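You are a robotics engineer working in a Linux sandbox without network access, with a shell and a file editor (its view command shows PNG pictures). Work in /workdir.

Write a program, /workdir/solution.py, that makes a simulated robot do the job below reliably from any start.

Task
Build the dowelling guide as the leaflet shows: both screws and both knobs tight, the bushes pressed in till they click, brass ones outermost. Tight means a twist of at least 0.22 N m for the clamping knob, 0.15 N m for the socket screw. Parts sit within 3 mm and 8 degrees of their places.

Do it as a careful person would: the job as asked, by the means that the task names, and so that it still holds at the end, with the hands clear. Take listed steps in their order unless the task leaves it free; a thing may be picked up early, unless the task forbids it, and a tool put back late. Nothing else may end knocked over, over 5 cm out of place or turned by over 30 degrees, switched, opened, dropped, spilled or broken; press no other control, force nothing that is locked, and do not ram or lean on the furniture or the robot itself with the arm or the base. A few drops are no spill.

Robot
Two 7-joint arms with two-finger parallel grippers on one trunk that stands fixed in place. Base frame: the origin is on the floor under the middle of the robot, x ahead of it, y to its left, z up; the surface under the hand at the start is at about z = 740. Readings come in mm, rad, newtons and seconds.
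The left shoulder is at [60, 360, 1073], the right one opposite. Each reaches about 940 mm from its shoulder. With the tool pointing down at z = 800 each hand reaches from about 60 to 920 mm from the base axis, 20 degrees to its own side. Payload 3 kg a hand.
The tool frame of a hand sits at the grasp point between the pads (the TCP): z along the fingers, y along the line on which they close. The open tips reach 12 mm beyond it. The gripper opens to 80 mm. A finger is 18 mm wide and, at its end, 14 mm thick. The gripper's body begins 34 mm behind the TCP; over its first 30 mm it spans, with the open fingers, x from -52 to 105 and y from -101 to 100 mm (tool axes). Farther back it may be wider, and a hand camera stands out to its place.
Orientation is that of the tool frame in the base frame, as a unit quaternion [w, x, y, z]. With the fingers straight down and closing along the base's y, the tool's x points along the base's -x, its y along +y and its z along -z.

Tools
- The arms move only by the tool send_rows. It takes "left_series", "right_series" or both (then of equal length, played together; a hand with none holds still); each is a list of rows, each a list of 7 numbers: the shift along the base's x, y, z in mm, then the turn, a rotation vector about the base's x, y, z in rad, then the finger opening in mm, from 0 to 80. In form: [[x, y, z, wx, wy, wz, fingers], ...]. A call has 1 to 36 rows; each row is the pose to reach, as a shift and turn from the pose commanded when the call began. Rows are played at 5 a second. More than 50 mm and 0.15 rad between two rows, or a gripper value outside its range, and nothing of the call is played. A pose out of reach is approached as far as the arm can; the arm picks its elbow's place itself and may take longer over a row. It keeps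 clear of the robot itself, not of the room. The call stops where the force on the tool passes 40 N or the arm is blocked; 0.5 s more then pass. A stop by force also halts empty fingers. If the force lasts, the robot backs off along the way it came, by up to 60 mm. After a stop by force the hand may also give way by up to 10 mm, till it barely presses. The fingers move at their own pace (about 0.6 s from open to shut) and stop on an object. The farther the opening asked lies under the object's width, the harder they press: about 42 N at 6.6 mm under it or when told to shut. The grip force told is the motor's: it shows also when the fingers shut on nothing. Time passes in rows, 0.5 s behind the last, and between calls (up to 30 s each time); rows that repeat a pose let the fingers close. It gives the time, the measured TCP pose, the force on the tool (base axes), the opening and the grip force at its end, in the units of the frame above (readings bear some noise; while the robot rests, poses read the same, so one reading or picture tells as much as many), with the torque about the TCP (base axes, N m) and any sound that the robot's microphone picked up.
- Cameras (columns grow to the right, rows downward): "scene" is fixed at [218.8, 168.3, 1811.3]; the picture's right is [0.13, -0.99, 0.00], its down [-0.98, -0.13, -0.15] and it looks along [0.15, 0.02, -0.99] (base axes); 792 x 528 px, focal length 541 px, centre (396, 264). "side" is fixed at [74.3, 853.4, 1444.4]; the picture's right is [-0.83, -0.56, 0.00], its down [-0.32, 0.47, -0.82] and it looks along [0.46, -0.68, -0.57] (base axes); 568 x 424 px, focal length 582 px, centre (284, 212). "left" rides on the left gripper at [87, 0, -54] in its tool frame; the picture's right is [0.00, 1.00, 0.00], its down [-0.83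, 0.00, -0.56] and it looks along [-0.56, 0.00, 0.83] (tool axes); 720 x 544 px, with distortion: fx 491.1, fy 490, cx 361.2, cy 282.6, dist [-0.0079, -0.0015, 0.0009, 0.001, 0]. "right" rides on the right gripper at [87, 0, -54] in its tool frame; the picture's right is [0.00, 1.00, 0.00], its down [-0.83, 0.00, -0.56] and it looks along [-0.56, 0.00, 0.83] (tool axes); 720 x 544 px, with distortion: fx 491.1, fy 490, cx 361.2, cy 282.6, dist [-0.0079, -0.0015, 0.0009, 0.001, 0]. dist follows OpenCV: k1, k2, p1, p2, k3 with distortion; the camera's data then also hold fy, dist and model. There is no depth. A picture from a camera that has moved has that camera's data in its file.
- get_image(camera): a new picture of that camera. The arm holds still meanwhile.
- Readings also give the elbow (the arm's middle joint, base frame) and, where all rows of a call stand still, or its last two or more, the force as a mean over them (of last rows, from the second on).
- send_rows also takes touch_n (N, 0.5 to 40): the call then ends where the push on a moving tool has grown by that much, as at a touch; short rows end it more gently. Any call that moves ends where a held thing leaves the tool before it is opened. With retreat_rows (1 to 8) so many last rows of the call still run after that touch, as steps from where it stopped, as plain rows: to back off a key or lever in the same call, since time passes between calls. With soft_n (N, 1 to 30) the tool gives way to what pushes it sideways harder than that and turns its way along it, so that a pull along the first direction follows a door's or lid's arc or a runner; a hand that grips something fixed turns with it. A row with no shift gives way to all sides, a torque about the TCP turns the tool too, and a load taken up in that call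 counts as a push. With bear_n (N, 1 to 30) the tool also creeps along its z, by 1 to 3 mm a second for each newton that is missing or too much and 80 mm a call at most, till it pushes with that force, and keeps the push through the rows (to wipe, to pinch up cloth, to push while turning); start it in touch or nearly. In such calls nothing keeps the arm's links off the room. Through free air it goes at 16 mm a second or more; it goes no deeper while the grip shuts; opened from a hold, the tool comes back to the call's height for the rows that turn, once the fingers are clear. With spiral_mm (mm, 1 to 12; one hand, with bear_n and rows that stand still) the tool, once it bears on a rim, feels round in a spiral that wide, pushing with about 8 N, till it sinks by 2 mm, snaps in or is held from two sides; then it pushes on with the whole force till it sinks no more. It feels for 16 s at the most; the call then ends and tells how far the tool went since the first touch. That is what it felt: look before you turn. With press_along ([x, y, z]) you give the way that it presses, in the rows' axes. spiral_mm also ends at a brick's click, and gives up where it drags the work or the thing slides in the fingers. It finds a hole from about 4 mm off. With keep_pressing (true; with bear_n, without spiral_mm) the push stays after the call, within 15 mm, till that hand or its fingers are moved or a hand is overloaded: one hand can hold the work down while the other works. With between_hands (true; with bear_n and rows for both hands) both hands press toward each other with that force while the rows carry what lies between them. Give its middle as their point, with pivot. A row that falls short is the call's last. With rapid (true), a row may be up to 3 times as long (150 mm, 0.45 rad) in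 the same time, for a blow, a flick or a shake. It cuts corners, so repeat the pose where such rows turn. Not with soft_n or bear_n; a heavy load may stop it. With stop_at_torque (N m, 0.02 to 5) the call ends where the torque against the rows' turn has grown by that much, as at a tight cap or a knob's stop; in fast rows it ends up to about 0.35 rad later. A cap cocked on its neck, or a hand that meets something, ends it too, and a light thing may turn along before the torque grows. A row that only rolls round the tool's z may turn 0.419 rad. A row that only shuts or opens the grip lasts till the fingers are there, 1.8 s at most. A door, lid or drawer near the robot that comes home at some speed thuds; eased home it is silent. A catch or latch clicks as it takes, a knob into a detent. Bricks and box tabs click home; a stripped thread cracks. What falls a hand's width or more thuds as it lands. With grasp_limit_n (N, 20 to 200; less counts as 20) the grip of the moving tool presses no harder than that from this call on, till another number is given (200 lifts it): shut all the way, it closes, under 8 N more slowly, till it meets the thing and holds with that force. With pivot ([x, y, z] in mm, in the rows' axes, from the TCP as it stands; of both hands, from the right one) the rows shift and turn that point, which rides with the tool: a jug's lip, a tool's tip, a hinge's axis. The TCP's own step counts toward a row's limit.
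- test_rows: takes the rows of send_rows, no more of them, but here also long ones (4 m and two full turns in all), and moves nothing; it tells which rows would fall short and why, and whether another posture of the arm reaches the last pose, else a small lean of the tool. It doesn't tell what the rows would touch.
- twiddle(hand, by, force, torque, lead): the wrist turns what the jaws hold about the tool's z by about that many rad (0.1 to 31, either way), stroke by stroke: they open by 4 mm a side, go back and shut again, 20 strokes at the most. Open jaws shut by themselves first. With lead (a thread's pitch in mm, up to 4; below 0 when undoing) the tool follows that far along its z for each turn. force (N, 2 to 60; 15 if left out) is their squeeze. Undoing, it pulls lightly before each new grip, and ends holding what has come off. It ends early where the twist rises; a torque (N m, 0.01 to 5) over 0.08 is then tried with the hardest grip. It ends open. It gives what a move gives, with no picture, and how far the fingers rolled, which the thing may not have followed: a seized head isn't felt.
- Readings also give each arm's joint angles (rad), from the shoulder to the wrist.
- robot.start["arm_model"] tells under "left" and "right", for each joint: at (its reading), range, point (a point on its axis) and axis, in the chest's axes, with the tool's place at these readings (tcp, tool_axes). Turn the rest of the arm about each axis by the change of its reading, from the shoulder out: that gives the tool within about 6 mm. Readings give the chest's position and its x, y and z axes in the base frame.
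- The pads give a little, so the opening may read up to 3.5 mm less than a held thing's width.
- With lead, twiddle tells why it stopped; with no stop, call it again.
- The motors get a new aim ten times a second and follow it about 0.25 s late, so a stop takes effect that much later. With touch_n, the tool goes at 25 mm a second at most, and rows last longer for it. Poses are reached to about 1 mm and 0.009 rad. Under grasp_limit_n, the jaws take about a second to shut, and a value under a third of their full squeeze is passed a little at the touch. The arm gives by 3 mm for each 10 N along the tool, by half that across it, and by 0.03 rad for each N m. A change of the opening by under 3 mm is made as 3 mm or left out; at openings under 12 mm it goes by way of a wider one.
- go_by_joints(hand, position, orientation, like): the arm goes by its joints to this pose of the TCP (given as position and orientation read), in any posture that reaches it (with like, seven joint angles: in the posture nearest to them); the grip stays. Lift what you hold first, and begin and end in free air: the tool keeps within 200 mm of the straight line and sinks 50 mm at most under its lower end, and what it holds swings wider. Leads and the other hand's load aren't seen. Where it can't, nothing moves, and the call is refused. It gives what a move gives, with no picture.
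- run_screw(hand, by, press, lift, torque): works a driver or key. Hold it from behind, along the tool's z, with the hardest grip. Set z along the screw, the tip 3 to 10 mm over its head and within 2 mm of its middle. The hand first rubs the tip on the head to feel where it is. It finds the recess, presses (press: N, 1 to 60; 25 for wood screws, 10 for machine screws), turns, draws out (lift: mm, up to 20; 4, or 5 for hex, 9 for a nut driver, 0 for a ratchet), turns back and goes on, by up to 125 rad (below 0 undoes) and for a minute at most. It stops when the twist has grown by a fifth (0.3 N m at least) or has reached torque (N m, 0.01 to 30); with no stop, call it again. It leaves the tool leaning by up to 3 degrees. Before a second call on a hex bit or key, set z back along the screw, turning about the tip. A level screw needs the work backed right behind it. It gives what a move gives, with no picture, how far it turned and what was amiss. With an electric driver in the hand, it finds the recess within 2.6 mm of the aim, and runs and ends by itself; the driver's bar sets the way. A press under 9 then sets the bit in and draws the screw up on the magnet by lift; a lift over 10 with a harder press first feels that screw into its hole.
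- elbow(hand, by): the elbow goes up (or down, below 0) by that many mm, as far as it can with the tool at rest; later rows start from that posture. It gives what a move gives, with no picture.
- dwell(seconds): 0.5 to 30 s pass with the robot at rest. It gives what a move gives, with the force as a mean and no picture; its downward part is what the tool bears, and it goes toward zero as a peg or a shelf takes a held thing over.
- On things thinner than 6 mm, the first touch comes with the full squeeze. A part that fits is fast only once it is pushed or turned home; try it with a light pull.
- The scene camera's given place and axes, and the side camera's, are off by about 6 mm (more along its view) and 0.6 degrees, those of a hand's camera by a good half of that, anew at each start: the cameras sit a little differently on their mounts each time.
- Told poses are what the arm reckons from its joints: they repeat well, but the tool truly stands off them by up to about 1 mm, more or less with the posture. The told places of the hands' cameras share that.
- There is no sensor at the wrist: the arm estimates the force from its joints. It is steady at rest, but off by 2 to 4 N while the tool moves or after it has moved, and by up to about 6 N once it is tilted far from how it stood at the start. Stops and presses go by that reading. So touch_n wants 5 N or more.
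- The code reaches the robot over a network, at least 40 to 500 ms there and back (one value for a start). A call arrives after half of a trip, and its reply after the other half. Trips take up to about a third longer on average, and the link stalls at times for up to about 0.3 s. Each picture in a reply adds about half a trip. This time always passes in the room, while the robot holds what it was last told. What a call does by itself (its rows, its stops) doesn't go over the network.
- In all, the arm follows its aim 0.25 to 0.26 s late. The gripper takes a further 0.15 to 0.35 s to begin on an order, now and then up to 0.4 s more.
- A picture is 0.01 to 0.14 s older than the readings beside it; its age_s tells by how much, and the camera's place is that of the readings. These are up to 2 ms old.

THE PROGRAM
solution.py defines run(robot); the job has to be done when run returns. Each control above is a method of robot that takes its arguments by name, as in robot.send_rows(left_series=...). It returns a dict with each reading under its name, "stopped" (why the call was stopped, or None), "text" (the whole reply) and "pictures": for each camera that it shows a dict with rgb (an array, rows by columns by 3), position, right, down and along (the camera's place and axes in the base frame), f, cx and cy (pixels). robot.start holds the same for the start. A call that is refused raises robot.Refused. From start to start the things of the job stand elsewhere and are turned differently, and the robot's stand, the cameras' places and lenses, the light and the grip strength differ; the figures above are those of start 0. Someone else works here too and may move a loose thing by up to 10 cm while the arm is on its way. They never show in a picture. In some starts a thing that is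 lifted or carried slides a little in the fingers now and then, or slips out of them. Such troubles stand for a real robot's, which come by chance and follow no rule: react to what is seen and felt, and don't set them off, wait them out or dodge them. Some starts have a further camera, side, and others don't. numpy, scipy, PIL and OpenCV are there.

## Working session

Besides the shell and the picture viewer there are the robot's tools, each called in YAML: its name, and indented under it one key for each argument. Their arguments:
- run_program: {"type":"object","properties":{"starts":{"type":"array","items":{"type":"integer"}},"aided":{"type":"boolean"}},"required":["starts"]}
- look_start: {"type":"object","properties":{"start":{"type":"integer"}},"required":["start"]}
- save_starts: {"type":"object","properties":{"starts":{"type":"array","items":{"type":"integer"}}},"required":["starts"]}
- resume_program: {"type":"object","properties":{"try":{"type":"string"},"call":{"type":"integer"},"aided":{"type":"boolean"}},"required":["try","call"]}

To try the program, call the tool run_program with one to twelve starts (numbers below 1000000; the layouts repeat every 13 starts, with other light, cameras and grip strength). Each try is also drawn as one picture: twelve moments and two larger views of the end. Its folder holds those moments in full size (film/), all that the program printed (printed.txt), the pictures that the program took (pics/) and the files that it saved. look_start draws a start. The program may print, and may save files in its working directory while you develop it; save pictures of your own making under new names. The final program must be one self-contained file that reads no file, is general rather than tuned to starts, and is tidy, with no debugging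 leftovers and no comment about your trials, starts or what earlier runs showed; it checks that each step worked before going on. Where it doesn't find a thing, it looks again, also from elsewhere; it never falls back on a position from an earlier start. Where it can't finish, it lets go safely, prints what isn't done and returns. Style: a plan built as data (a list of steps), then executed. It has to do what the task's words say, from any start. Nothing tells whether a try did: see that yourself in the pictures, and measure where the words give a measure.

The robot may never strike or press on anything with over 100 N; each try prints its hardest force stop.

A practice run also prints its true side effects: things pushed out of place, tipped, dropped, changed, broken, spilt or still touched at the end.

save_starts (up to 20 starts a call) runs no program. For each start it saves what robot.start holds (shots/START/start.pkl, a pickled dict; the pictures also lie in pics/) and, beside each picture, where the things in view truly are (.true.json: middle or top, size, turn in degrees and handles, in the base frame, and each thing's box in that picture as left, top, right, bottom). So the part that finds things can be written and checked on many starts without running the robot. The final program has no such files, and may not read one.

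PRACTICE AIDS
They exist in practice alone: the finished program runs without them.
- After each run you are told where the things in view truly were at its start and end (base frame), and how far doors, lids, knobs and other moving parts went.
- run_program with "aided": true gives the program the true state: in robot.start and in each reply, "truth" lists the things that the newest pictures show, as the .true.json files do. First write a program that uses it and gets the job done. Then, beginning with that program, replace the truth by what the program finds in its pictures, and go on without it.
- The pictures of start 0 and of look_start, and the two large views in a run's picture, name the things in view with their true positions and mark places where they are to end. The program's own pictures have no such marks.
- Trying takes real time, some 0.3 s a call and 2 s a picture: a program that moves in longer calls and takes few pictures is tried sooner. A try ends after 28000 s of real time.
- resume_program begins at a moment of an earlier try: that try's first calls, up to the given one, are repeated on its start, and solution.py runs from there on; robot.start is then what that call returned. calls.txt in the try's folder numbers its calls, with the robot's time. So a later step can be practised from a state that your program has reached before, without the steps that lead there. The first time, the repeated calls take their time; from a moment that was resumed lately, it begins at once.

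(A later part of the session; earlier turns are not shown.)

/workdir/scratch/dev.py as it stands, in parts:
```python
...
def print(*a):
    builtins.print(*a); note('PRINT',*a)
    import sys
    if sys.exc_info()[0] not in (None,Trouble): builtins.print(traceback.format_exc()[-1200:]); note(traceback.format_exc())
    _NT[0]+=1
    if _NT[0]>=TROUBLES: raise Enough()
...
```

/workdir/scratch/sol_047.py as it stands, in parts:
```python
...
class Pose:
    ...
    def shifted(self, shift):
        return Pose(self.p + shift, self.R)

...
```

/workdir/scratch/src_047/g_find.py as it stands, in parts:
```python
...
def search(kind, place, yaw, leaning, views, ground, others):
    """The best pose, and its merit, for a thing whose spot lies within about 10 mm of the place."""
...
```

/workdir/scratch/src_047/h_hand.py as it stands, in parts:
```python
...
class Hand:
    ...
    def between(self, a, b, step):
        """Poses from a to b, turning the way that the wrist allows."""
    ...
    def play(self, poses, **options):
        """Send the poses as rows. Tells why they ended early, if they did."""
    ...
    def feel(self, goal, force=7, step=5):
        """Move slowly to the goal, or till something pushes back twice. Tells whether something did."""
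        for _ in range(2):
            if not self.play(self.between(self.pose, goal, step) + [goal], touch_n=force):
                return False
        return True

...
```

resume_program:
  try: "048_start199"
  call: 285
  aided: true

```text
start 199: the program ran to its end; ended at 596 s after 0 calls; force stops 1, the hardest at 77 N; side effects: none; picture: runs/055_start199/film.png
truly, at the start (base frame, mm): dowelling guide base middle [531.0, -85.0, 788.0], turned -90.0 degrees; aluminium stop bar middle [641.0, -48.0, 761.0], turned 54.0 degrees; blue guide plate middle [432.0, -85.0, 757.0], turned -90.0 degrees; spacer block middle [341.0, 48.0, 763.0], turned 158.0 degrees; wide washer middle [542.0, 100.0, 767.0], turned -90.0 degrees; spacer block middle [359.0, -190.0, 763.0], turned -10.0 degrees; wide washer middle [598.0, 100.0, 767.0], turned -90.0 degrees; clamping knob middle [405.0, 146.0, 765.0], turned 76.0 degrees; socket screw middle [672.0, -143.0, 748.0], turned -99.0 degrees; clamping knob middle [342.0, -247.0, 765.0], turned -117.0 degrees; socket screw middle [542.0, -231.0, 757.0], turned -30.0 degrees; brass bush middle [604.0, 51.0, 762.0], turned -111.0 degrees; steel bush middle [290.0, -77.0, 750.0], turned -14.0 degrees; steel bush middle [334.0, -147.0, 762.0], turned -95.0 degrees; brass bush middle [665.0, -208.0, 753.0], turned -107.0 degrees; t-handle hex key middle [632.0, -275.0, 810.0], turned -90.0 degrees
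truly, at the end (base frame, mm): dowelling guide base middle [531.0, -86.0, 788.0], turned -91.0 degrees; aluminium stop bar middle [559.0, -86.0, 784.0], turned 90.0 degrees; blue guide plate middle [432.0, -85.0, 757.0], turned -90.0 degrees; spacer block middle [341.0, 48.0, 763.0], turned 158.0 degrees; wide washer middle [542.0, 100.0, 767.0], turned -90.0 degrees; spacer block middle [359.0, -190.0, 763.0], turned -10.0 degrees; wide washer middle [598.0, 100.0, 767.0], turned -90.0 degrees; clamping knob middle [405.0, 146.0, 765.0], turned 76.0 degrees; socket screw middle [560.0, -40.0, 785.0], turned -90.0 degrees; clamping knob middle [342.0, -247.0, 765.0], turned -117.0 degrees; socket screw middle [410.0, -276.0, 757.0], turned -151.0 degrees; brass bush middle [604.0, 51.0, 762.0], turned -111.0 degrees; steel bush middle [290.0, -77.0, 750.0], turned -14.0 degrees; steel bush middle [334.0, -147.0, 762.0], turned -95.0 degrees; brass bush middle [665.0, -208.0, 753.0], turned -107.0 degrees; caddy middle [492.0, -451.0, 755.0], turned -90.0 degrees
t: 596.1
left_position: [439.2, 471.2, 1040.0]
left_orientation: [-0.001, -0.002, 1.0, 0.0]
left_force: [0.3, 2.4, 0.8]
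left_torque: [-0.27, -0.15, -0.18]
left_grip_width: 19.9
left_finger_force: 0.0
left_joint angles: [-0.325, -0.429, 0.038, 2.595, 0.019, 0.976, -0.295]
left_elbow: [7.0, 339.0, 1395.0]
right_position: [411.7, -282.8, 765.5]
right_orientation: [-0.046, 0.715, -0.696, -0.048]
right_force: [0.0, -3.2, 2.7]
right_torque: [0.18, 0.15, 0.08]
right_grip_width: 19.9
right_finger_force: 0.1
right_joint angles: [2.112, -0.606, -2.274, 2.672, -1.311, 0.332, -0.546]
right_elbow: [228.9, -519.1, 1303.0]
right joints allow a turn about the tool's z of: [3.665, -3.142]
chest position: [0.0, -0.1, 1073.0]
chest axes: [[1.0, 0.0, 0.0], [0.0, 1.0, 0.0], [0.0, 0.0, 1.0]]
stops so far: 2, the hardest at 77 N
stopped in row 8 (right hand): the force on the tool passed its limit at 77 N (the readings are from after the stop); the commanded pose is now the measured one
```

```bash
cd /workdir && cp scratch/sol_047.py solution.py && md5sum solution.py && sed -n '1190,1292p' solution.py && sed -n '1044,1060p' solution.py
```

```text
9dc73ab65d6c76fee60ee7a0b2ee1914  solution.py
    return np.inf, None


@dataclass(frozen=True, eq=False)
class Holds:
    """The ways to take a grip from one direction: the tool's rotation and its places, in the frame of the grip, whose
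    x is the line on which the jaws close. Each place has a cost, and a way by which the fingers had better sink."""
    grip: Grip
    frames: list
    R: np.ndarray
    places: np.ndarray
    costs: np.ndarray
    sinks: np.ndarray


@cache
def holds(kind):
    found = []
    for grip in kind.grips:
        middle = (grip.low + grip.high) / 2 * Z
        turns = [turn(Z, side) for side in grip.sides] or [turn(Y, 90), turn(Y, -90)]
        frames = [Pose(middle + slide * Y, R) for slide in sorted(grip.slides, key=abs) for R in turns]
        height = grip.high - grip.low if grip.sides else grip.span
        patch = lattice([0], np.linspace(-0.5, 0.5, 9) * grip.span, np.linspace(-0.5, 0.5, 21) * height).reshape(-1, 3)
        for swivel in np.arange(0, 360, 7.5):
            R = turn(X, swivel) @ np.column_stack([Y, X, -Z])
            touch, skin = patch @ R, frames[0].inv()(kind.shape.skin[::3]) @ R
            wide = skin[np.abs(skin[:, 1]) > grip.width / 2 + 1]
            options = []
            for u, depth in lattice(np.arange(-12.5, 13, 2.5), np.arange(1.3, 25)).reshape(-1, 2):
                v = TIP - depth - touch[:, 2].min()
                x, z = touch[:, 0] + u, touch[:, 2] + v
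                on = (np.abs(x) <= 9) & (z >= PAD) & (z <= TIP)
                free = v + min(wide[np.abs(wide[:, 0] + u) < 10.8, 2].min(initial=99) - TIP - 1.5,
                               skin[np.abs(skin[:, 0] + u) < 30, 2].min() - PALM - 4)
                if on.mean() >= 0.14 and free >= 0:
                    bite, spare = TIP - z[on].mean(), skin[:, 2].max() + v - TIP
                    cost = (8 * (1 - on.mean()) + 0.4 * abs(x[on].mean()) + 0.1 * abs(u) + 0.8 * max(0, 3 - spare)
                            + 1.5 * max(0, 5 - bite) + 4 * max(0, 3 - bite) + 25 * (bite < 1.5 and not grip.thin)
                            + 0.1 * abs(bite - 8))
                    options.append((-R @ (u, 0, v), cost, np.clip(5 - bite, 0, free)))
            if options:
                options.sort(key=lambda option: option[1])
                found.append(Holds(grip, frames, R, *map(np.array, zip(*options))))
    return found


@dataclass
class Move:
    """A hand's pose for taking or putting a thing, its opening there, and a cost for how awkward that is.
    `held` is the tool's pose in the thing's frame while the fingers are shut on it, `width` apart.
    In taking, they go `sink` mm further if the ground lets them."""
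    cost: float = np.inf
    hand: Hand = None
    tool: Pose = None
    held: Pose = None
    opening: float = None
    width: float = None
    sink: float = 0.0


def droop(frame):
    """A cost for holding a long thing off its middle. Held by its very end, it may turn out of the fingers."""
    return 0.1 * abs(frame.p[1]) + AWKWARD * (abs(frame.p[1]) > 50)


def cheapest(moves):
    return min(moves, key=lambda move: move.cost, default=Move())


def picking(relief, hands, thing, wanted, onward, shunned, bound):
    """The best way to take a thing with a wanted tool rotation (in the thing's frame) at a cost under the bound.
    onward(hand, tool in the thing's frame, width) is the cost of going on from there."""
    options, best, known, least = [], Move(bound), {}, 0
    for group in holds(thing.kind):
        for frame in group.frames:
            local = frame.R @ group.R
            if not wanted(local) or (thing.pose.R @ local)[2, 2] > -0.5:
                continue
            for skew in (0, -8, 8, -16, 16):
                tool = Pose(thing.pose(frame.p), thing.pose.R @ local @ turn(X, skew))
                lean, failures = 180 - tool.tilt, sum(angle(tool.R[:, 1], y) < 20 for y in shunned)
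                cost = 0.15 * lean + 0.35 * abs(skew) + droop(frame) + 6 * failures ** 2
                options += [(cost + hand.effort(tool), hand, group, frame, tool, skew) for hand in hands if lean < 48]
    for cost, hand, group, frame, tool, skew in sorted(options, key=lambda option: option[0] + option[2].costs[0]):
        if cost + group.costs[0] + least >= best.cost:
            break
        width, extra = group.grip.width, abs(skew) // 2
        places = tool.p + group.places @ group.R @ tool.R.T
        for k in np.flatnonzero(has_room(relief, tool.R, places, width, width + 5 + extra, 1.5, 1, sparse=7)):
            if cost + group.costs[k] + least >= best.cost:
                break
            key, place = (hand, group, k, frame.p[1], skew * group.grip.thin), Pose(places[k], tool.R)
            if cost + group.costs[k] + known.get(key, least) < best.cost:
                tightness, opening = roomiest(relief, place, width, extra, 42 * (place.tilt < 175))
                held = thing.pose.inv() @ place if group.grip.thin else frame @ Pose(group.places[k], group.R)
                if tightness < np.inf and key not in known:
                    known[key] = onward(hand, held, width)
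                if (total := cost + group.costs[k] + tightness + known.get(key, 0)) < best.cost:
                    best, least = Move(total, hand, place, held, opening, width, group.sinks[k]), min(known.values())
    return best


    def between(self, a, b, step):
        """Poses from a to b, turning the way that the wrist allows."""
        lean_a, lean_b = (rotvec(swing(-Z, pose.axis)) for pose in (a, b))
        yaw_a, yaw_b = self.yaw(a), self.yaw(b)
        if np.linalg.norm(rotvec(b.R @ a.R.T)) < 0.3:
            yaw_b = yaw_a + wrap(yaw_b - yaw_a)
        sweep = np.linalg.norm(lean_b - lean_a) + abs(np.radians(yaw_b - yaw_a))
        count = max(1, int(np.ceil(max(np.linalg.norm(b.p - a.p) / step, sweep / 0.135))))
        return [Pose(a.p + t * (b.p - a.p), rot(lean_a + t * (lean_b - lean_a)) @ upright(yaw_a + t * (yaw_b - yaw_a)))
                for t in np.arange(1, count + 1) / count]

    def path(self, legs):
        """Each leg is a pose and the length of the rows towards it."""
        starts = [self.pose] + [pose for pose, _ in legs]
        return [pose for start, leg in zip(starts, legs) if not near(start, leg[0], 0.5, 0.3)
                for pose in self.between(start, *leg)] + starts[-1:]
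```

```bash
cd /workdir && md5sum solution.py && grep -n "feel(\|touch_n" src/*.py && cat > scratch/probe_impact.py <<'EOF'
import re
import numpy as np
from scipy.spatial.transform import Rotation


def run(robot):
    r = robot.start
    w, x, y, z = r["right_orientation"]
    axis = Rotation.from_quat([x, y, z, w]).as_matrix()[:, 2]
    home, width = np.array(r["right_position"]), 20.0
    print("home", home, "axis", axis.round(3))

    def send(ds, **kw):
        return robot.send_rows(right_series=[[*map(float, d), 0, 0, 0, width] for d in ds], **kw)

    for slow in (5, 2.5, 1.5):
        out = []
        for total in (31, 32, 33, 34, 35, 36, 37, 38):
            if slow == 5:
                n = int(np.ceil(total / 5))
                s = list(np.arange(1, n + 1) / n * total)
            else:
                fast = total - 10
                n, m = int(np.ceil(fast / 5)), int(np.ceil(10 / slow))
                s = list(np.arange(1, n + 1) / n * fast) + list(fast + np.arange(1, m + 1) / m * 10)
            r = send([k * axis for k in s + s[-1:]], touch_n=7)
            hit = re.search(r"limit at (\d+) N", r["text"])
            went = (np.array(r["right_position"]) - home) @ axis
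            out.append(f"{total}:{went:.1f}mm/{hit.group(1) + 'N' if hit else 'touch' if r['stopped'] else '-'}")
            for _ in range(2):
                back = home - np.array(r["right_position"])
                r = send([back * k / 3 for k in (1, 2, 3, 3)])
        print("last rows", slow, " ".join(out))
EOF
cp scratch/probe_impact.py solution.py
```

```text
9dc73ab65d6c76fee60ee7a0b2ee1914  solution.py
src/h_hand.py:172:    def feel(self, goal, force=7, step=5):
src/h_hand.py:175:            if not self.play(self.between(self.pose, goal, step) + [goal], touch_n=force):
src/j_cell.py:329:        hand.feel(tool.shifted(-4 * Z), 6, 4)
src/j_cell.py:332:        hand.play([*hand.between(hand.pose, end, 4), end], touch_n=11)
src/j_cell.py:387:        if hand.feel(backed(move.tool, -move.sink)):
src/j_cell.py:419:            if taker.feel(take.tool) and not near(taker.pose, take.tool, 2.5):
src/j_cell.py:494:        hand.feel(move.tool.shifted(-8 * Z))
src/j_cell.py:522:            hand.feel(move.tool.shifted(-(0 if seat.drop else 2) * Z))
src/j_cell.py:530:                    hand.feel(Pose((*hand.pose.p[:2], level - 1), hand.pose.R), force=10)
src/k_steps.py:120:    if hand.feel(Pose(lowest + left * Z, upright(first))):
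src/k_steps.py:206:            hand.feel(move.tool.shifted(-3 * Z))
```

resume_program:
  try: "048_start199"
  call: 284
  aided: true

```text
start 199: the program ran to its end; ended at 723 s after 72 calls; force stops 6, the hardest at 110 N; side effects: none; picture: runs/056_start199/film.png
truly, at the start (base frame, mm): dowelling guide base middle [531.0, -85.0, 788.0], turned -90.0 degrees; aluminium stop bar middle [641.0, -48.0, 761.0], turned 54.0 degrees; blue guide plate middle [432.0, -85.0, 757.0], turned -90.0 degrees; spacer block middle [341.0, 48.0, 763.0], turned 158.0 degrees; wide washer middle [542.0, 100.0, 767.0], turned -90.0 degrees; spacer block middle [359.0, -190.0, 763.0], turned -10.0 degrees; wide washer middle [598.0, 100.0, 767.0], turned -90.0 degrees; clamping knob middle [405.0, 146.0, 765.0], turned 76.0 degrees; socket screw middle [672.0, -143.0, 748.0], turned -99.0 degrees; clamping knob middle [342.0, -247.0, 765.0], turned -117.0 degrees; socket screw middle [542.0, -231.0, 757.0], turned -30.0 degrees; brass bush middle [604.0, 51.0, 762.0], turned -111.0 degrees; steel bush middle [290.0, -77.0, 750.0], turned -14.0 degrees; steel bush middle [334.0, -147.0, 762.0], turned -95.0 degrees; brass bush middle [665.0, -208.0, 753.0], turned -107.0 degrees; t-handle hex key middle [632.0, -275.0, 810.0], turned -90.0 degrees
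truly, at the end (base frame, mm): dowelling guide base middle [531.0, -86.0, 788.0], turned -91.0 degrees; aluminium stop bar middle [559.0, -86.0, 784.0], turned 90.0 degrees; blue guide plate middle [432.0, -85.0, 757.0], turned -90.0 degrees; spacer block middle [341.0, 48.0, 763.0], turned 158.0 degrees; wide washer middle [542.0, 100.0, 767.0], turned -90.0 degrees; spacer block middle [359.0, -190.0, 763.0], turned -10.0 degrees; wide washer middle [598.0, 100.0, 767.0], turned -90.0 degrees; clamping knob middle [405.0, 146.0, 765.0], turned 76.0 degrees; socket screw middle [560.0, -40.0, 785.0], turned -90.0 degrees; clamping knob middle [342.0, -247.0, 765.0], turned -117.0 degrees; socket screw middle [410.0, -276.0, 757.0], turned -151.0 degrees; brass bush middle [604.0, 51.0, 762.0], turned -111.0 degrees; steel bush middle [290.0, -77.0, 750.0], turned -14.0 degrees; steel bush middle [334.0, -147.0, 762.0], turned -95.0 degrees; brass bush middle [665.0, -208.0, 753.0], turned -107.0 degrees; caddy middle [492.0, -451.0, 755.0], turned -90.0 degrees
home [ 411.  -287.7  796. ] axis [-0.006  0.134 -0.991]
last rows 5 31:31.0mm/touch 32:31.2mm/40N 33:31.0mm/56N 34:30.7mm/40N 35:31.0mm/110N 36:31.2mm/40N 37:30.9mm/40N 38:31.2mm/touch
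last rows 2.5 31:30.7mm/- 32:30.8mm/touch 33:30.8mm/touch 34:31.1mm/touch 35:31.0mm/touch 36:31.0mm/touch 37:31.0mm/touch 38:31.1mm/touch
last rows 1.5 31:30.3mm/- 32:31.0mm/touch 33:31.2mm/touch 34:30.9mm/touch 35:31.1mm/touch 36:31.3mm/touch 37:30.9mm/touch 38:31.0mm/touch
```

```bash
cd /workdir && cp scratch/sol_047.py solution.py && md5sum solution.py
```

```text
9dc73ab65d6c76fee60ee7a0b2ee1914  solution.py
```

```bash
cd /workdir && sed -n '494,534p' src/j_cell.py && cat src/k_steps.py
```

```text
        hand.feel(move.tool.shifted(-8 * Z))
        self.let_go(hand, move.opening)

    def aim_at(self, hand, seat, clearance, aside=0.0):
        """Bring the load over the seat, by sight, to that height above its entry and that far aside along the
        tool's x. Tells the move that seats it."""
        world, move = self.world, self.plan_put(hand, seat)
        if not move.tool:
            raise Trouble(f"the {seat.kind.name} has shifted in the fingers")
        self.travel(hand, move.tool.shifted(max(CRUISE - seat.pose(world).p[2], seat.entry + 25) * Z), then=[move.tool])
        for look in range(4):
            view, before = hand.look(), move.tool
            self.refit_load(hand, view)
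            hidden = look and seat.kind is BAR
            if not hidden and not self.refit_seat(seat, view) and look == 0:
                raise Trouble(f"the {seat.anchor.name} is no longer where it was")
            move.tool = nearest_turn(seat.goals(world), hand.load.pose) @ hand.grasp.inv()
            over = move.tool.shifted((seat.entry + clearance) * Z + aside * move.tool.R[:, 0])
            hand.go(*[(Pose((*over.p[:2], hand.pose.p[2]), over.R), 10)] * (look == 0), (over, 10))
            if look and near(move.tool, before, 1.5):
                break
        return move

    def lower(self, hand, seat):
        """Let the load down into the seat, feeling round where it catches. Tells the opening that frees it."""
        for _ in range(3):
            move = self.aim_at(hand, seat, 5)
            level, caught = move.tool.p[2], np.inf
            hand.feel(move.tool.shifted(-(0 if seat.drop else 2) * Z))
            for spiral in (False, True, False, True, False):
                if hand.pose.p[2] <= level + seat.play or spiral and hand.pose.p[2] > caught - 1:
                    break
                if spiral:
                    caught = hand.pose.p[2]
                    hand.play([hand.pose] * 3, bear_n=10, spiral_mm=3, press_along=[0, 0, -1])
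                else:
                    hand.feel(Pose((*hand.pose.p[:2], level - 1), hand.pose.R), force=10)
            if hand.pose.p[2] <= level + seat.play:
                return move.opening
            hand.go((Pose((*hand.pose.p[:2], level + seat.entry + 12), hand.pose.R), 5))
        raise Trouble(f"the {seat.kind.name} does not go in")


# ---------------------------------------------------------------- the steps of the job

PITCH, STROKE = 1.25, 240   # mm a turn of the threads; degrees a stroke of the wrist
SCREW_TORQUE = 0.45         # N m, with a margin over the 0.15 asked
KNOB_TORQUES = ((2, 0.5), (3, 0.36), (5, 0.3))  # the mean of so many noisy readings (N m) proves the 0.22 asked


def misfit(thing, seat, world):
    """How far a thing is from sitting in the seat, as a share of what is allowed. The key has a loose fit."""
    goal = nearest_turn([pose.shifted(-seat.drop * Z) for pose in seat.goals(world)], thing.pose)
    off = thing.middle - goal(thing.shape.middle)
    turned = abs(wrap(thing.pose.yaw - goal.yaw)) if seat.kind in (BAR, PLATE, SPACER) else 0
    tipped = np.radians(angle(thing.pose.axis, goal.axis)) * thing.shape.radius
    aside = max(np.hypot(*off[:2]), tipped)
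    return max(aside / (10 if seat.kind is KEY else 1.8), off[2] / seat.play, -off[2] / 3, turned / 5)


def occupant(cell, seat):
    """The thing that is nearest to the seat."""
    place = seat.pose(cell.world)(seat.kind.shape.middle)
    return min(cell.world.all(seat.kind), key=lambda thing: np.linalg.norm(thing.middle - place), default=None)


def filled(cell, seat):
    """Whether a part sits in the seat already. If one of its kind has been lost sight of, look there."""
    world = cell.world
    if seat.kind in world.missing():
        guess = Thing(seat.kind, seat.pose(world))
        if cell.inspect(guess) and misfit(guess, seat, world) < 1:
            world.add(seat.kind, guess.pose)
    thing = occupant(cell, seat)
    return thing is not None and misfit(thing, seat, world) < 1


def confirm(cell, hand, thing, seat):
    """See that a thing just let go sits in the seat, unless it was heard to click in."""
    world, view = cell.world, hand.look()
    cell.refit_seat(seat, view)
    thing.pose = nearest_turn([pose.shifted(-seat.drop * Z) for pose in seat.goals(world)], thing.pose)
    if not (cell.clicked or cell.refit(thing, view, LIKELY) and misfit(thing, seat, world) < 0.75):
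        if not (cell.inspect(thing) and misfit(thing, seat, world) < 1):
            raise Trouble(f"the {seat.kind.name} does not sit in its place")


def count_as_seated(cell, seat):
    """From now on the part is taken to be just at its place."""
    thing, place = occupant(cell, seat), seat.pose(cell.world)
    thing.pose, thing.seated = Pose(place.p, turn(Z, thing.pose.yaw)) if seat.thread else place, True


def put(cell, seat):
    """Fetch a part and set it in its seat."""
    if not filled(cell, seat):
        hand = cell.fetch(seat)
        thing = hand.load
        cell.forget_clicks()
        cell.let_go(hand, cell.lower(hand, seat))
        confirm(cell, hand, thing, seat)


def mount(cell, seat):
    put(cell, seat)
    count_as_seated(cell, seat)


def put_key_back(cell):
    put(cell, cell.key_seat)


def follow_swing(cell, seat, view):
    """Correct the pose of the base, which may have swung round the seat. Tells whether the view shows it."""
    base, pivot = cell.world.the(BASE), seat.pose(cell.world).p
    was = base.pose
    for swung in (-10, -20, 0):
        if cell.refit_seat(seat, view):
            return True
        cell.world.update(base, was.turned(turn(Z, swung), pivot))
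    return False


def thread_left(cell, hand, seat):
    """See how far a screw or knob still has to go down its thread."""
    thing, view, finds = occupant(cell, seat), hand.look(), []
    if follow_swing(cell, seat, view):
        bottom, others = seat.pose(cell.world).p - seat.thread * Z, cell.world.beside(thing)
        for rise, spun in product(np.linspace(0, seat.thread, 4), {0, seat.kind.period / 3, -seat.kind.period / 3}):
            pose = fit(thing.shape, Pose(bottom + rise * Z, turn(Z, spun) @ thing.pose.R), [view],
                       (0.3, 0.3, 3, 0.01, 0.01, 10), (8, 5, 3, 2), others)
            finds.append((merit(thing.kind, pose, [view], others), pose))
    worth, pose = likeliest(finds)
    if worth < 0.8 * LIKELY:
        raise Trouble(f"the {seat.kind.name} is not to be seen in its place")
    thing.pose = pose
    return pose.p[2] - bottom[2]


def roll(hand, place, end, sink=0.0):
    """Roll the upright hand about a place to the yaw `end`, sinking by so many mm."""
    start = hand.yaw(hand.pose)
    shares = [*np.linspace(0, 1, 2 + int(abs(end - start) / 22)), 1]
    hand.play([Pose(place - sink * t * Z, upright(start + t * (end - start))) for t in shares])


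def screw_down(cell, seat, level, squeeze, stroke):
    """Work a screw or knob down its thread, the TCP `level` mm above its foot: grip it, have stroke(hand, thread left)
    turn it, let go and wind the wrist back, till a stroke tells that it was the last. Tells the thread then left."""
    thing, width = occupant(cell, seat), seat.kind.grips[0].width
    start = thing.pose.p + level * Z
    sweeps = {hand: [Pose(start, upright(hand.mid_yaw(start) + off)) for off in (118, 0, 118 - STROKE)]
              for hand in cell.hands}
    hand = min(sweeps, key=lambda hand: sum(map(hand.effort, sweeps[hand])))
    wound, period = hand.mid_yaw(start) + 118, seat.kind.period or 1
    cell.travel(hand, Pose(start + 40 * Z, upright(wound)), width + 12, sweeps[hand])
    left = thread_left(cell, hand, seat)
    first = wound + wrap(thing.pose.yaw - wound, period)
    lowest = seat.pose(cell.world).p + (level - seat.thread) * Z
    hand.go((Pose(lowest + (left + 28) * Z, upright(first)), 8))
    if hand.feel(Pose(lowest + left * Z, upright(first))):
        raise Trouble(f"the fingers met something on their way to the {seat.kind.name}")
    for _ in range(20):
        hand.fingers(0, squeeze)
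        if abs(hand.width - width) > 4:
            raise Trouble(f"the fingers missed the {seat.kind.name}")
        done, last = stroke(hand, left), hand.yaw(hand.pose)
        left -= PITCH * (first - last) / 360
        thing.pose = Pose(lowest + (max(left, 0) - level) * Z, turn(Z, last))
        if done:
            cell.let_go(hand, width + 12)
            return thread_left(cell, hand, seat)
        if left < -3:
            break
        hand.fingers(width + 12)
        first = wound + wrap(last - wound, period)
        roll(hand, np.array([*hand.pose.p[:2], lowest[2] + max(left, 0)]), first)
    raise Trouble(f"the {seat.kind.name} does not go down its thread")


def spin(hand, way):
    """Spin what the hand holds `way` mm down its thread, or as far as one stroke goes."""
    degrees = min(STROKE, 360 * way / PITCH)
    roll(hand, hand.pose.p, hand.yaw(hand.pose) - degrees, PITCH * degrees / 360)


def screw_stroke(hand, left):
    spin(hand, left + 0.5)
    return left + 0.4 < PITCH * STROKE / 360


def run_screw_in(cell, seat):
    """Run a screw in with a light grip, which slips once the head is down."""
    if not any(screw_down(cell, seat, 37.5, 20, screw_stroke) < 0.7 for _ in range(3)):
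        raise Trouble("the screw does not go in")


def tighten_screw(cell, seat):
    """Turn a screw with the hex key till it resists, and see that its head is down. The hand camera tells the
    key's tip poorly along its line of sight, so each try aims a little otherwise in that direction."""
    socket = Seat(KEY, BAR, (*seat.place[:2], 32 - seat.thread), 0, lean=3)
    for aside in (-0.8, -2, 0.4, -1.4):
        hand = cell.fetch(socket)
        cell.aim_at(hand, socket, 6, aside)
        reply = hand.call("run_screw", hand=hand.name, by=12, press=10, lift=5, torque=SCREW_TORQUE)
        hand.go((hand.pose.shifted(25 * Z), 6))
        if thread_left(cell, hand, seat) < 1.8 and "twist has grown" in reply["text"]:
            return
    raise Trouble("the screw does not go tight")


def tighten_knob(cell, seat):
    """Spin a knob down its stud. The loose base would swing round with it as it goes tight, so take the last of the
    thread in small steps, pressing the base to the board and feeling the twist after each."""
    idle, twists = [], []

    def stroke(hand, left):
        idle.append(hand.twist)
        if left > 1:
            spin(hand, left - 0.7)
            return False
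        end, tight = hand.yaw(hand.pose) - STROKE + 12, False
        hand.play([hand.pose.shifted(-7 * Z)] * 3)
        while not tight and hand.yaw(hand.pose) > end and hand.push > 8:
            hand.play([hand.pose.turned(turn(Z, -10))] * 3)
            twists.append(hand.twist)
            felt = np.subtract(twists, np.median(idle + twists[:-5]))
            tight = any(len(felt) >= count and felt[-count:].mean() > least for count, least in KNOB_TORQUES)
        hand.play([hand.pose.turned(turn(Z, 1)).shifted(6.5 * Z)] * 3)
        return tight

    if screw_down(cell, seat, 25.5, 200, stroke) > 1.5:
        raise Trouble("the knob is stuck above the washer")


def press_in(cell, seat):
    """Set a bush in its hole and, unless it has clicked by then, press it with the finger tips, ever harder."""
    put(cell, seat)
    if not cell.clicked:
        top = seat.pose(cell.world)((0, -3 * np.sign(seat.place[1]), 20 + TIP))
        bush, spots = occupant(cell, seat), [Pose(top, upright(yaw)) for yaw in range(0, 360, 15)]
        move = cheapest(putting(cell.relief(bush), hand, spots, Pose(), 0, 1) for hand in cell.hands)
        if not (hand := move.hand):
            raise Trouble(f"there is no room to press the {seat.kind.name} in")
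        cell.travel(hand, move.tool.shifted(12 * Z), 0, [move.tool])
        for step in (2, 4, 6):
            hand.feel(move.tool.shifted(-3 * Z))
            if not cell.clicked:
                hand.play(hand.between(hand.pose, hand.pose.shifted(-24 * Z), step))
            hand.go((move.tool.shifted(8 * Z), 5))
            if cell.clicked:
                break
        cell.let_go(hand, 40)
        confirm(cell, hand, bush, replace(seat, play=1.2))
    count_as_seated(cell, seat)
    if not cell.clicked:
        print(f"The {seat.kind.name} sits flush, but no click was heard.")


def look_round(cell):
    """Find the things, and note how the key stands."""
    cell.survey(STAND, KEY)
    key = cell.world.the(STAND).pose.inv() @ cell.world.the(KEY).pose
    cell.key_seat = Seat(KEY, STAND, (0, 65 * np.sign(key.p[1]), 2), 20, lean=3, yaw=key.yaw)


def free_hands(cell):
    for hand in cell.hands:
        if not hand.load and hand.width > hand.opening + 2:
            cell.let_go(hand, hand.width + 12)
    for hand in cell.hands:
        if hand.load:
            cell.set_aside(hand)


# ---------------------------------------------------------------- the plan

SCREW_SEATS = [Seat(SCREW, BAR, (0, y, 0), 18, thread=6) for y in (46, -46)]
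KNOB_SEATS = [Seat(KNOB, BASE, (-20, y, 67.5), 4.5, play=2.5, thread=7.5) for y in (86, -86)]

PLAN = [
    ("find the base and the parts", look_round),
    ("lay the stop bar in the recess", mount, Seat(BAR, BASE, (28, 0, 23), 3, play=1.6)),
    *[step for seat in SCREW_SEATS
      for step in (("set a socket screw in the bar", mount, seat), ("run a socket screw in", run_screw_in, seat))],
    *[("tighten a socket screw", tighten_screw, seat) for seat in SCREW_SEATS],
    ("put the hex key back in its stand", put_key_back),
    *[("put a spacer on its stud", mount, Seat(SPACER, BASE, (-20, y, 26), 46)) for y in (86, -86)],
    ("put the guide plate on the studs", mount, Seat(PLATE, BASE, (-20, 0, 48), 14)),
    *[("put a washer on its stud", mount, Seat(WASHER, BASE, (-20, y, 58), 8, drop=6)) for y in (86, -86)],
    *[step for seat in KNOB_SEATS
      for step in (("set a knob on its stud", mount, seat), ("tighten a knob", tighten_knob, seat))],
    *[(f"press a {kind.name} in", press_in, Seat(kind, PLATE, (0, y, 0), 10, play=4))
      for kind, y in ((BRASS, 54), (STEEL, 18), (STEEL, -18), (BRASS, -54))],
    ("take the hands away", Cell.park),
]


def attempt(cell, title, action, *arguments):
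    """Carry out one step; after a trouble, with free hands and a fresh look again. Tells whether it is done."""
    cell.shunned, troubles, upset = [], 0, False
    cell.forget_clicks()
    for hand in cell.hands:
        hand.barred = []
    for _ in range(40):
        try:
            if upset:
                free_hands(cell)
                cell.survey()
                upset = False
            action(cell, *arguments)
            return True
        except OutOfReach:
            continue
        except Exception as trouble:
            print(f"{title}: {trouble}")
            troubles, upset = troubles + 1, True
            if troubles == 8:
                break
    return False


def run(robot):
    cell = Cell(robot)
    for done, step in enumerate(PLAN):
        if not attempt(cell, *step):
            attempt(cell, "put down what the hands hold", free_hands)
            attempt(cell, *PLAN[-1])
            print("Not done: " + "; ".join(title for title, *_ in PLAN[done:]))
            return
    print("The dowelling guide is built.")
```

```bash
cd /workdir && sed -n '1,20p' solution.py && sed -n '1405,1517p' solution.py && sed -n '969,1008p' solution.py; ls scratch | tr '\n' ' '
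```

```text
"""Builds the dowelling guide in the order of its leaflet.

The things are known by their shapes and colours, and found by fitting the shapes to the hand cameras' pictures.
Grips and ways are planned against a height map of the table. PLAN, at the end, lists the steps. Each step checks
its result; after a trouble the robot frees its hands, looks round afresh and tries the step again.
Lengths are in mm, and angles in degrees unless they are rotation vectors.
"""
from collections.abc import Sequence
from dataclasses import dataclass, replace
from functools import cache
from itertools import islice, product

import cv2
import numpy as np
from scipy import ndimage
from scipy.spatial.transform import Rotation

X, Y, Z = np.eye(3)


class Seat:
    """Where a part goes, in the frame of its anchor. It is guided over the last `entry` mm of its way down, and
    in once it is within `play` of the place. The hand may lean by `lean` degrees, and lets go `drop` mm early.
    From the place it may be screwed down by `thread` mm."""
    kind: Kind
    anchor: Kind
    place: tuple
    entry: float
    play: float = 3.0
    lean: float = 23.0
    drop: float = 0.0
    thread: float = 0.0
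    yaw: float = 0.0

    def pose(self, world):
        return world.the(self.anchor).pose @ Pose(self.place, turn(Z, self.yaw))

    def goals(self, world, rise=0.0):
        pose = self.pose(world).shifted((self.drop + rise) * Z)
        return [pose @ likeness for likeness in self.kind.likenesses()]


def nearest_turn(poses, pose):
    return max(poses, key=lambda other: np.trace(other.R @ pose.R.T))


def swept(hand, start, end, opening=0):
    """The points that a hand and its load pass through between two poses."""
    points = np.vstack([BODY_SKIN, finger_skin(0, round(max(hand.width, opening)))[::3]])
    if hand.load:
        points = np.vstack([points, hand.grasp(hand.load.shape.sample)])
    return np.array([pose(points) for pose in [start] + hand.between(start, end, 16)])


class Cell:
    """Looks, moves, takes things and puts them down."""

    def __init__(self, robot):
        readings = dict(robot.start)
        self.hands = [Hand(robot, readings, name) for name in ("left", "right")]
        self.world, self.centre, self.key_seat, self.surveys = World(), None, None, 0
        self.shunned = []   # closing directions of the grips that failed in this step

    @property
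    def clicked(self):
        return any(hand.clicked for hand in self.hands)

    def forget_clicks(self):
        for hand in self.hands:
            hand.clicked = False

    def other(self, hand):
        return self.hands[hand is self.hands[0]]

    def relief(self, *without):
        return self.world.relief(*without, *(hand.load for hand in self.hands))

    # ------------------------------------------------------------ moving

    def together(self, *goals):
        """Move both hands at once, high above the table."""
        paths = [hand.between(hand.pose, goal, 45) for hand, goal in zip(self.hands, goals)]
        count = max(map(len, paths)) + 1
        for first in range(0, count, 36):
            rows = {hand.name + "_series": hand.rows((path + path[-1:] * count)[first:min(count, first + 36)])
                    for hand, path in zip(self.hands, paths)}
            if self.hands[0].call("send_rows", **rows)["stopped"]:
                raise Trouble("a hand met something on its way")

    def route(self, hand, goal, opening=0):
        """Legs that lead up, across at a level that clears everything, and down to the goal."""
        relief, start = self.relief(), hand.pose
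        for level in np.arange(CRUISE, CRUISE + 300, 8):
            up, across = (Pose((*pose.p[:2], max(pose.p[2], level)), pose.R) for pose in (start, goal))
            points = swept(hand, up, across, opening)
            if points[..., 2].min() >= CRUISE and relief.gap(points, 12).min() > 10:
                return [(up, 25), (across, 42), (goal, 12)]
        raise Trouble(f"the {hand.name} hand has no free way")

    def rest(self, hand, afresh=False):
        """Send a hand home, and have its arm unwind there if need be."""
        if not near(hand.pose, hand.home, 30, 20):
            legs = self.route(hand, hand.home)
            hand.go(*legs[:3 if hand.reaches(legs) else 1])
        if afresh or hand.wound_up or not near(hand.pose, hand.home, 30, 20):
            hand.unwind()

    def park(self):
        for hand in sorted(self.hands, key=lambda hand: -hand.pose.p[2]):
            self.rest(hand)

    def travel(self, hand, goal, opening=None, then=(), alone=True):
        """Go to the goal, if the arm can get there and on through the poses `then`."""
        if alone:
            self.rest(self.other(hand))
        for afresh in (False, True):
            if afresh:
                self.rest(hand, afresh)
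            up, *legs = self.route(hand, goal, opening or 0)
            if hand.reaches([up, *legs, *((pose, 25) for pose in then)]):
                break
        else:
            hand.barred += [goal, *then]
            raise OutOfReach(f"the {hand.name} hand cannot get to its place")
        if opening is None:
            return hand.go(up, *legs)
        if up[0].p[2] > hand.pose.p[2] + 1:
            hand.go(up)
        hand.opening = opening
        hand.go(*legs)

    # ------------------------------------------------------------ looking

class Hand:
    """One arm with its gripper and camera. `load` is the thing that it holds, `grasp` its pose in the tool frame."""

    def __init__(self, robot, readings, name):
        self.robot, self.readings, self.name = robot, readings, name
        self.side = 1 if name == "left" else -1
        self.shoulder = np.add(readings["chest position"], robot.start["arm_model"][name]["point"][0])
        self.mount, self.bias, self.white = np.zeros(6), np.zeros(3), np.array([0.11, 0.23])
        self.opening = min(self.width, 80.0)
        self.load, self.grasp, self.load_width = None, None, 0.0
        self.home = Pose((440, 470 * self.side, 1040), DOWN)
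        self.barred = []        # poses that the arm has turned out not to reach in this step
        self.clicked = False    # whether the part in work has been heard to click

    @property
    def pose(self):
        w, x, y, z = self.readings[self.name + "_orientation"]
        return Pose(self.readings[self.name + "_position"] + self.bias, Rotation.from_quat([x, y, z, w]).as_matrix())

    @property
    def width(self):
        return float(self.readings[self.name + "_grip_width"])

    @property
    def hold(self):
        """The tool's pose in the frame of its load, and the load's width between the fingers."""
        return self.grasp.inv(), round(self.load_width + 1)

    @property
    def wound_up(self):
        return np.abs(self.readings[self.name + "_joint angles"])[[0, 2, 4]].max() > 0.8

    @property
    def twist(self):
        return float(self.readings[self.name + "_torque"][2])

    @property
    def push(self):
        return float(self.readings[self.name + "_force"][2])

P0.pkl P1.pkl P2.pkl P3.pkl a.txt all.py b.txt base0.py c14.0.npy c14.1.npy c15.0.npy c15.1.npy c16.0.npy c16.1.npy c17.0.npy c17.1.npy c18.0.npy c18.1.npy c19.0.npy c19.1.npy c20.0.npy c20.1.npy c21.0.npy c21.1.npy c22.0.npy c22.1.npy c23.0.npy c23.1.npy c24.0.npy c24.1.npy c25.0.npy c25.1.npy clean.py dev.py e1.py e2.py e3.py e4.py e5.py ed.py exp1.txt f.sh g.sh j1.py j2.py k1.py k2.py k3.py k4.py kn.py lint.py lv.py m1.png m1.py m2.png m2.py mk.sh mont.py mount0L.npy mount0L1.npy mounts.pkl o.png o1.png o1.txt o2.png o2.txt p1.py p2.py p3.py p34.py p35.py p4.py p5.py p6.py p7.py p8.py probe_impact.py probe_text.py sh.py sol_039.py sol_047.py src_023 src_026 src_029 src_031 src_032 src_033 src_035 src_036 src_037 src_038 src_041 src_042 src_043 src_047 st1.py t1.py t10.py t11.py t12.py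 t13.py t2.py t3.py t4.py t5.py t6.py t7.py t8.py t9.py tints.pkl tr.sh u1.py u10.py u2.py u3.py u4.py u5.py u6.py u7.py u8.py u9.py v0.py v1.py v2.py w0.pkl w1.pkl w1.py w10.pkl w10.py w11.pkl w11.py w12.pkl w14.0.pkl w14.1.pkl w15.0.pkl w15.1.pkl w16.0.pkl w16.1.pkl w17.0.pkl w17.1.pkl w18.0.pkl w18.1.pkl w19.0.pkl w19.1.pkl w2.pkl w2.py w20.0.pkl w20.1.pkl w21.0.pkl w21.1.pkl w22.0.pkl w22.1.pkl w23.0.pkl w23.1.pkl w24.0.pkl w24.1.pkl w25.0.pkl w25.1.pkl w3.pkl w3.py w4.py w5.pkl w5.py w6.pkl w6.py w7.pkl w7.py w8.pkl w8.py w9.pkl w9.py x1.py x2.py x3.py x4.py x5.py x6.py x7.py x8.py x9.py y1.py y1a.txt y1b.txt y2.py y3.py y4.py y5.py z1.py z10.py z11.py z12.py z2.py z3.py z4.pkl z4.py z5.py z6.py z7.py z8.py z9.py 
```

```bash
cd /workdir && python3 - <<'EOF'
def sub(path, old, new):
    s = open(path).read()
    assert s.count(old) == 1, (path, old, s.count(old))
    open(path, "w").write(s.replace(old, new))

sub("src/h_hand.py", '''    def feel(self, goal, force=7, step=5):
        """Move slowly to the goal, or till something pushes back twice. Tells whether something did."""
        for _ in range(2):
            if not self.play(self.between(self.pose, goal, step) + [goal], touch_n=force):
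''', '''    def feel(self, goal, force=7):
        """Move to the goal, or till something pushes back twice. Tells whether something did.
        The rows are short, since the blow of rigid finger tips on a hard top grows with their speed."""
        for _ in range(2):
            if not self.play(self.between(self.pose, goal, 2) + [goal], touch_n=force):
''')
sub("src/j_cell.py", "hand.feel(tool.shifted(-4 * Z), 6, 4)", "hand.feel(tool.shifted(-4 * Z), 6)")
sub("src/j_cell.py", "hand.play([*hand.between(hand.pose, end, 4), end], touch_n=11)",
    "hand.play([*hand.between(hand.pose, end, 3), end], touch_n=11)")
EOF
cat src/*.py > solution.py && python3 -m py_compile solution.py && diff scratch/sol_047.py solution.py; python3 scratch/lint.py 2>&1 | tail -5; cp solution.py scratch/sol_057.py && rm -rf scratch/src_057 && cp -r src scratch/src_057 && md5sum solution.py; python3 -c "print([(s, s%13) for s in range(208,221)], 199%13, 137%13, 205%13)"; ls runs | sed 's/.*start//' | sort -n | uniq | tail -12 | tr '\n' ' '
```

```text
1112,1113c1112,1114
<     def feel(self, goal, force=7, step=5):
<         """Move slowly to the goal, or till something pushes back twice. Tells whether something did."""
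---
>     def feel(self, goal, force=7):
>         """Move to the goal, or till something pushes back twice. Tells whether something did.
>         The rows are short, since the blow of rigid finger tips on a hard top grows with their speed."""
1115c1116
<             if not self.play(self.between(self.pose, goal, step) + [goal], touch_n=force):
---
>             if not self.play(self.between(self.pose, goal, 2) + [goal], touch_n=force):
1724c1725
<         hand.feel(tool.shifted(-4 * Z), 6, 4)
---
>         hand.feel(tool.shifted(-4 * Z), 6)
1727c1728
<         hand.play([*hand.between(hand.pose, end, 4), end], touch_n=11)
---
>         hand.play([*hand.between(hand.pose, end, 3), end], touch_n=11)
unused arg meeting _barred
undefined set()
2220 lines; Counter()
bfb021a64305fc9eaa47e3a194605184  solution.py
[(208, 0), (209, 1), (210, 2), (211, 3), (212, 4), (213, 5), (214, 6), (215, 7), (216, 8), (217, 9), (218, 10), (219, 11), (220, 12)] 4 7 10
184 185 186 187 188 189 190 191 192 198 199 205 
```

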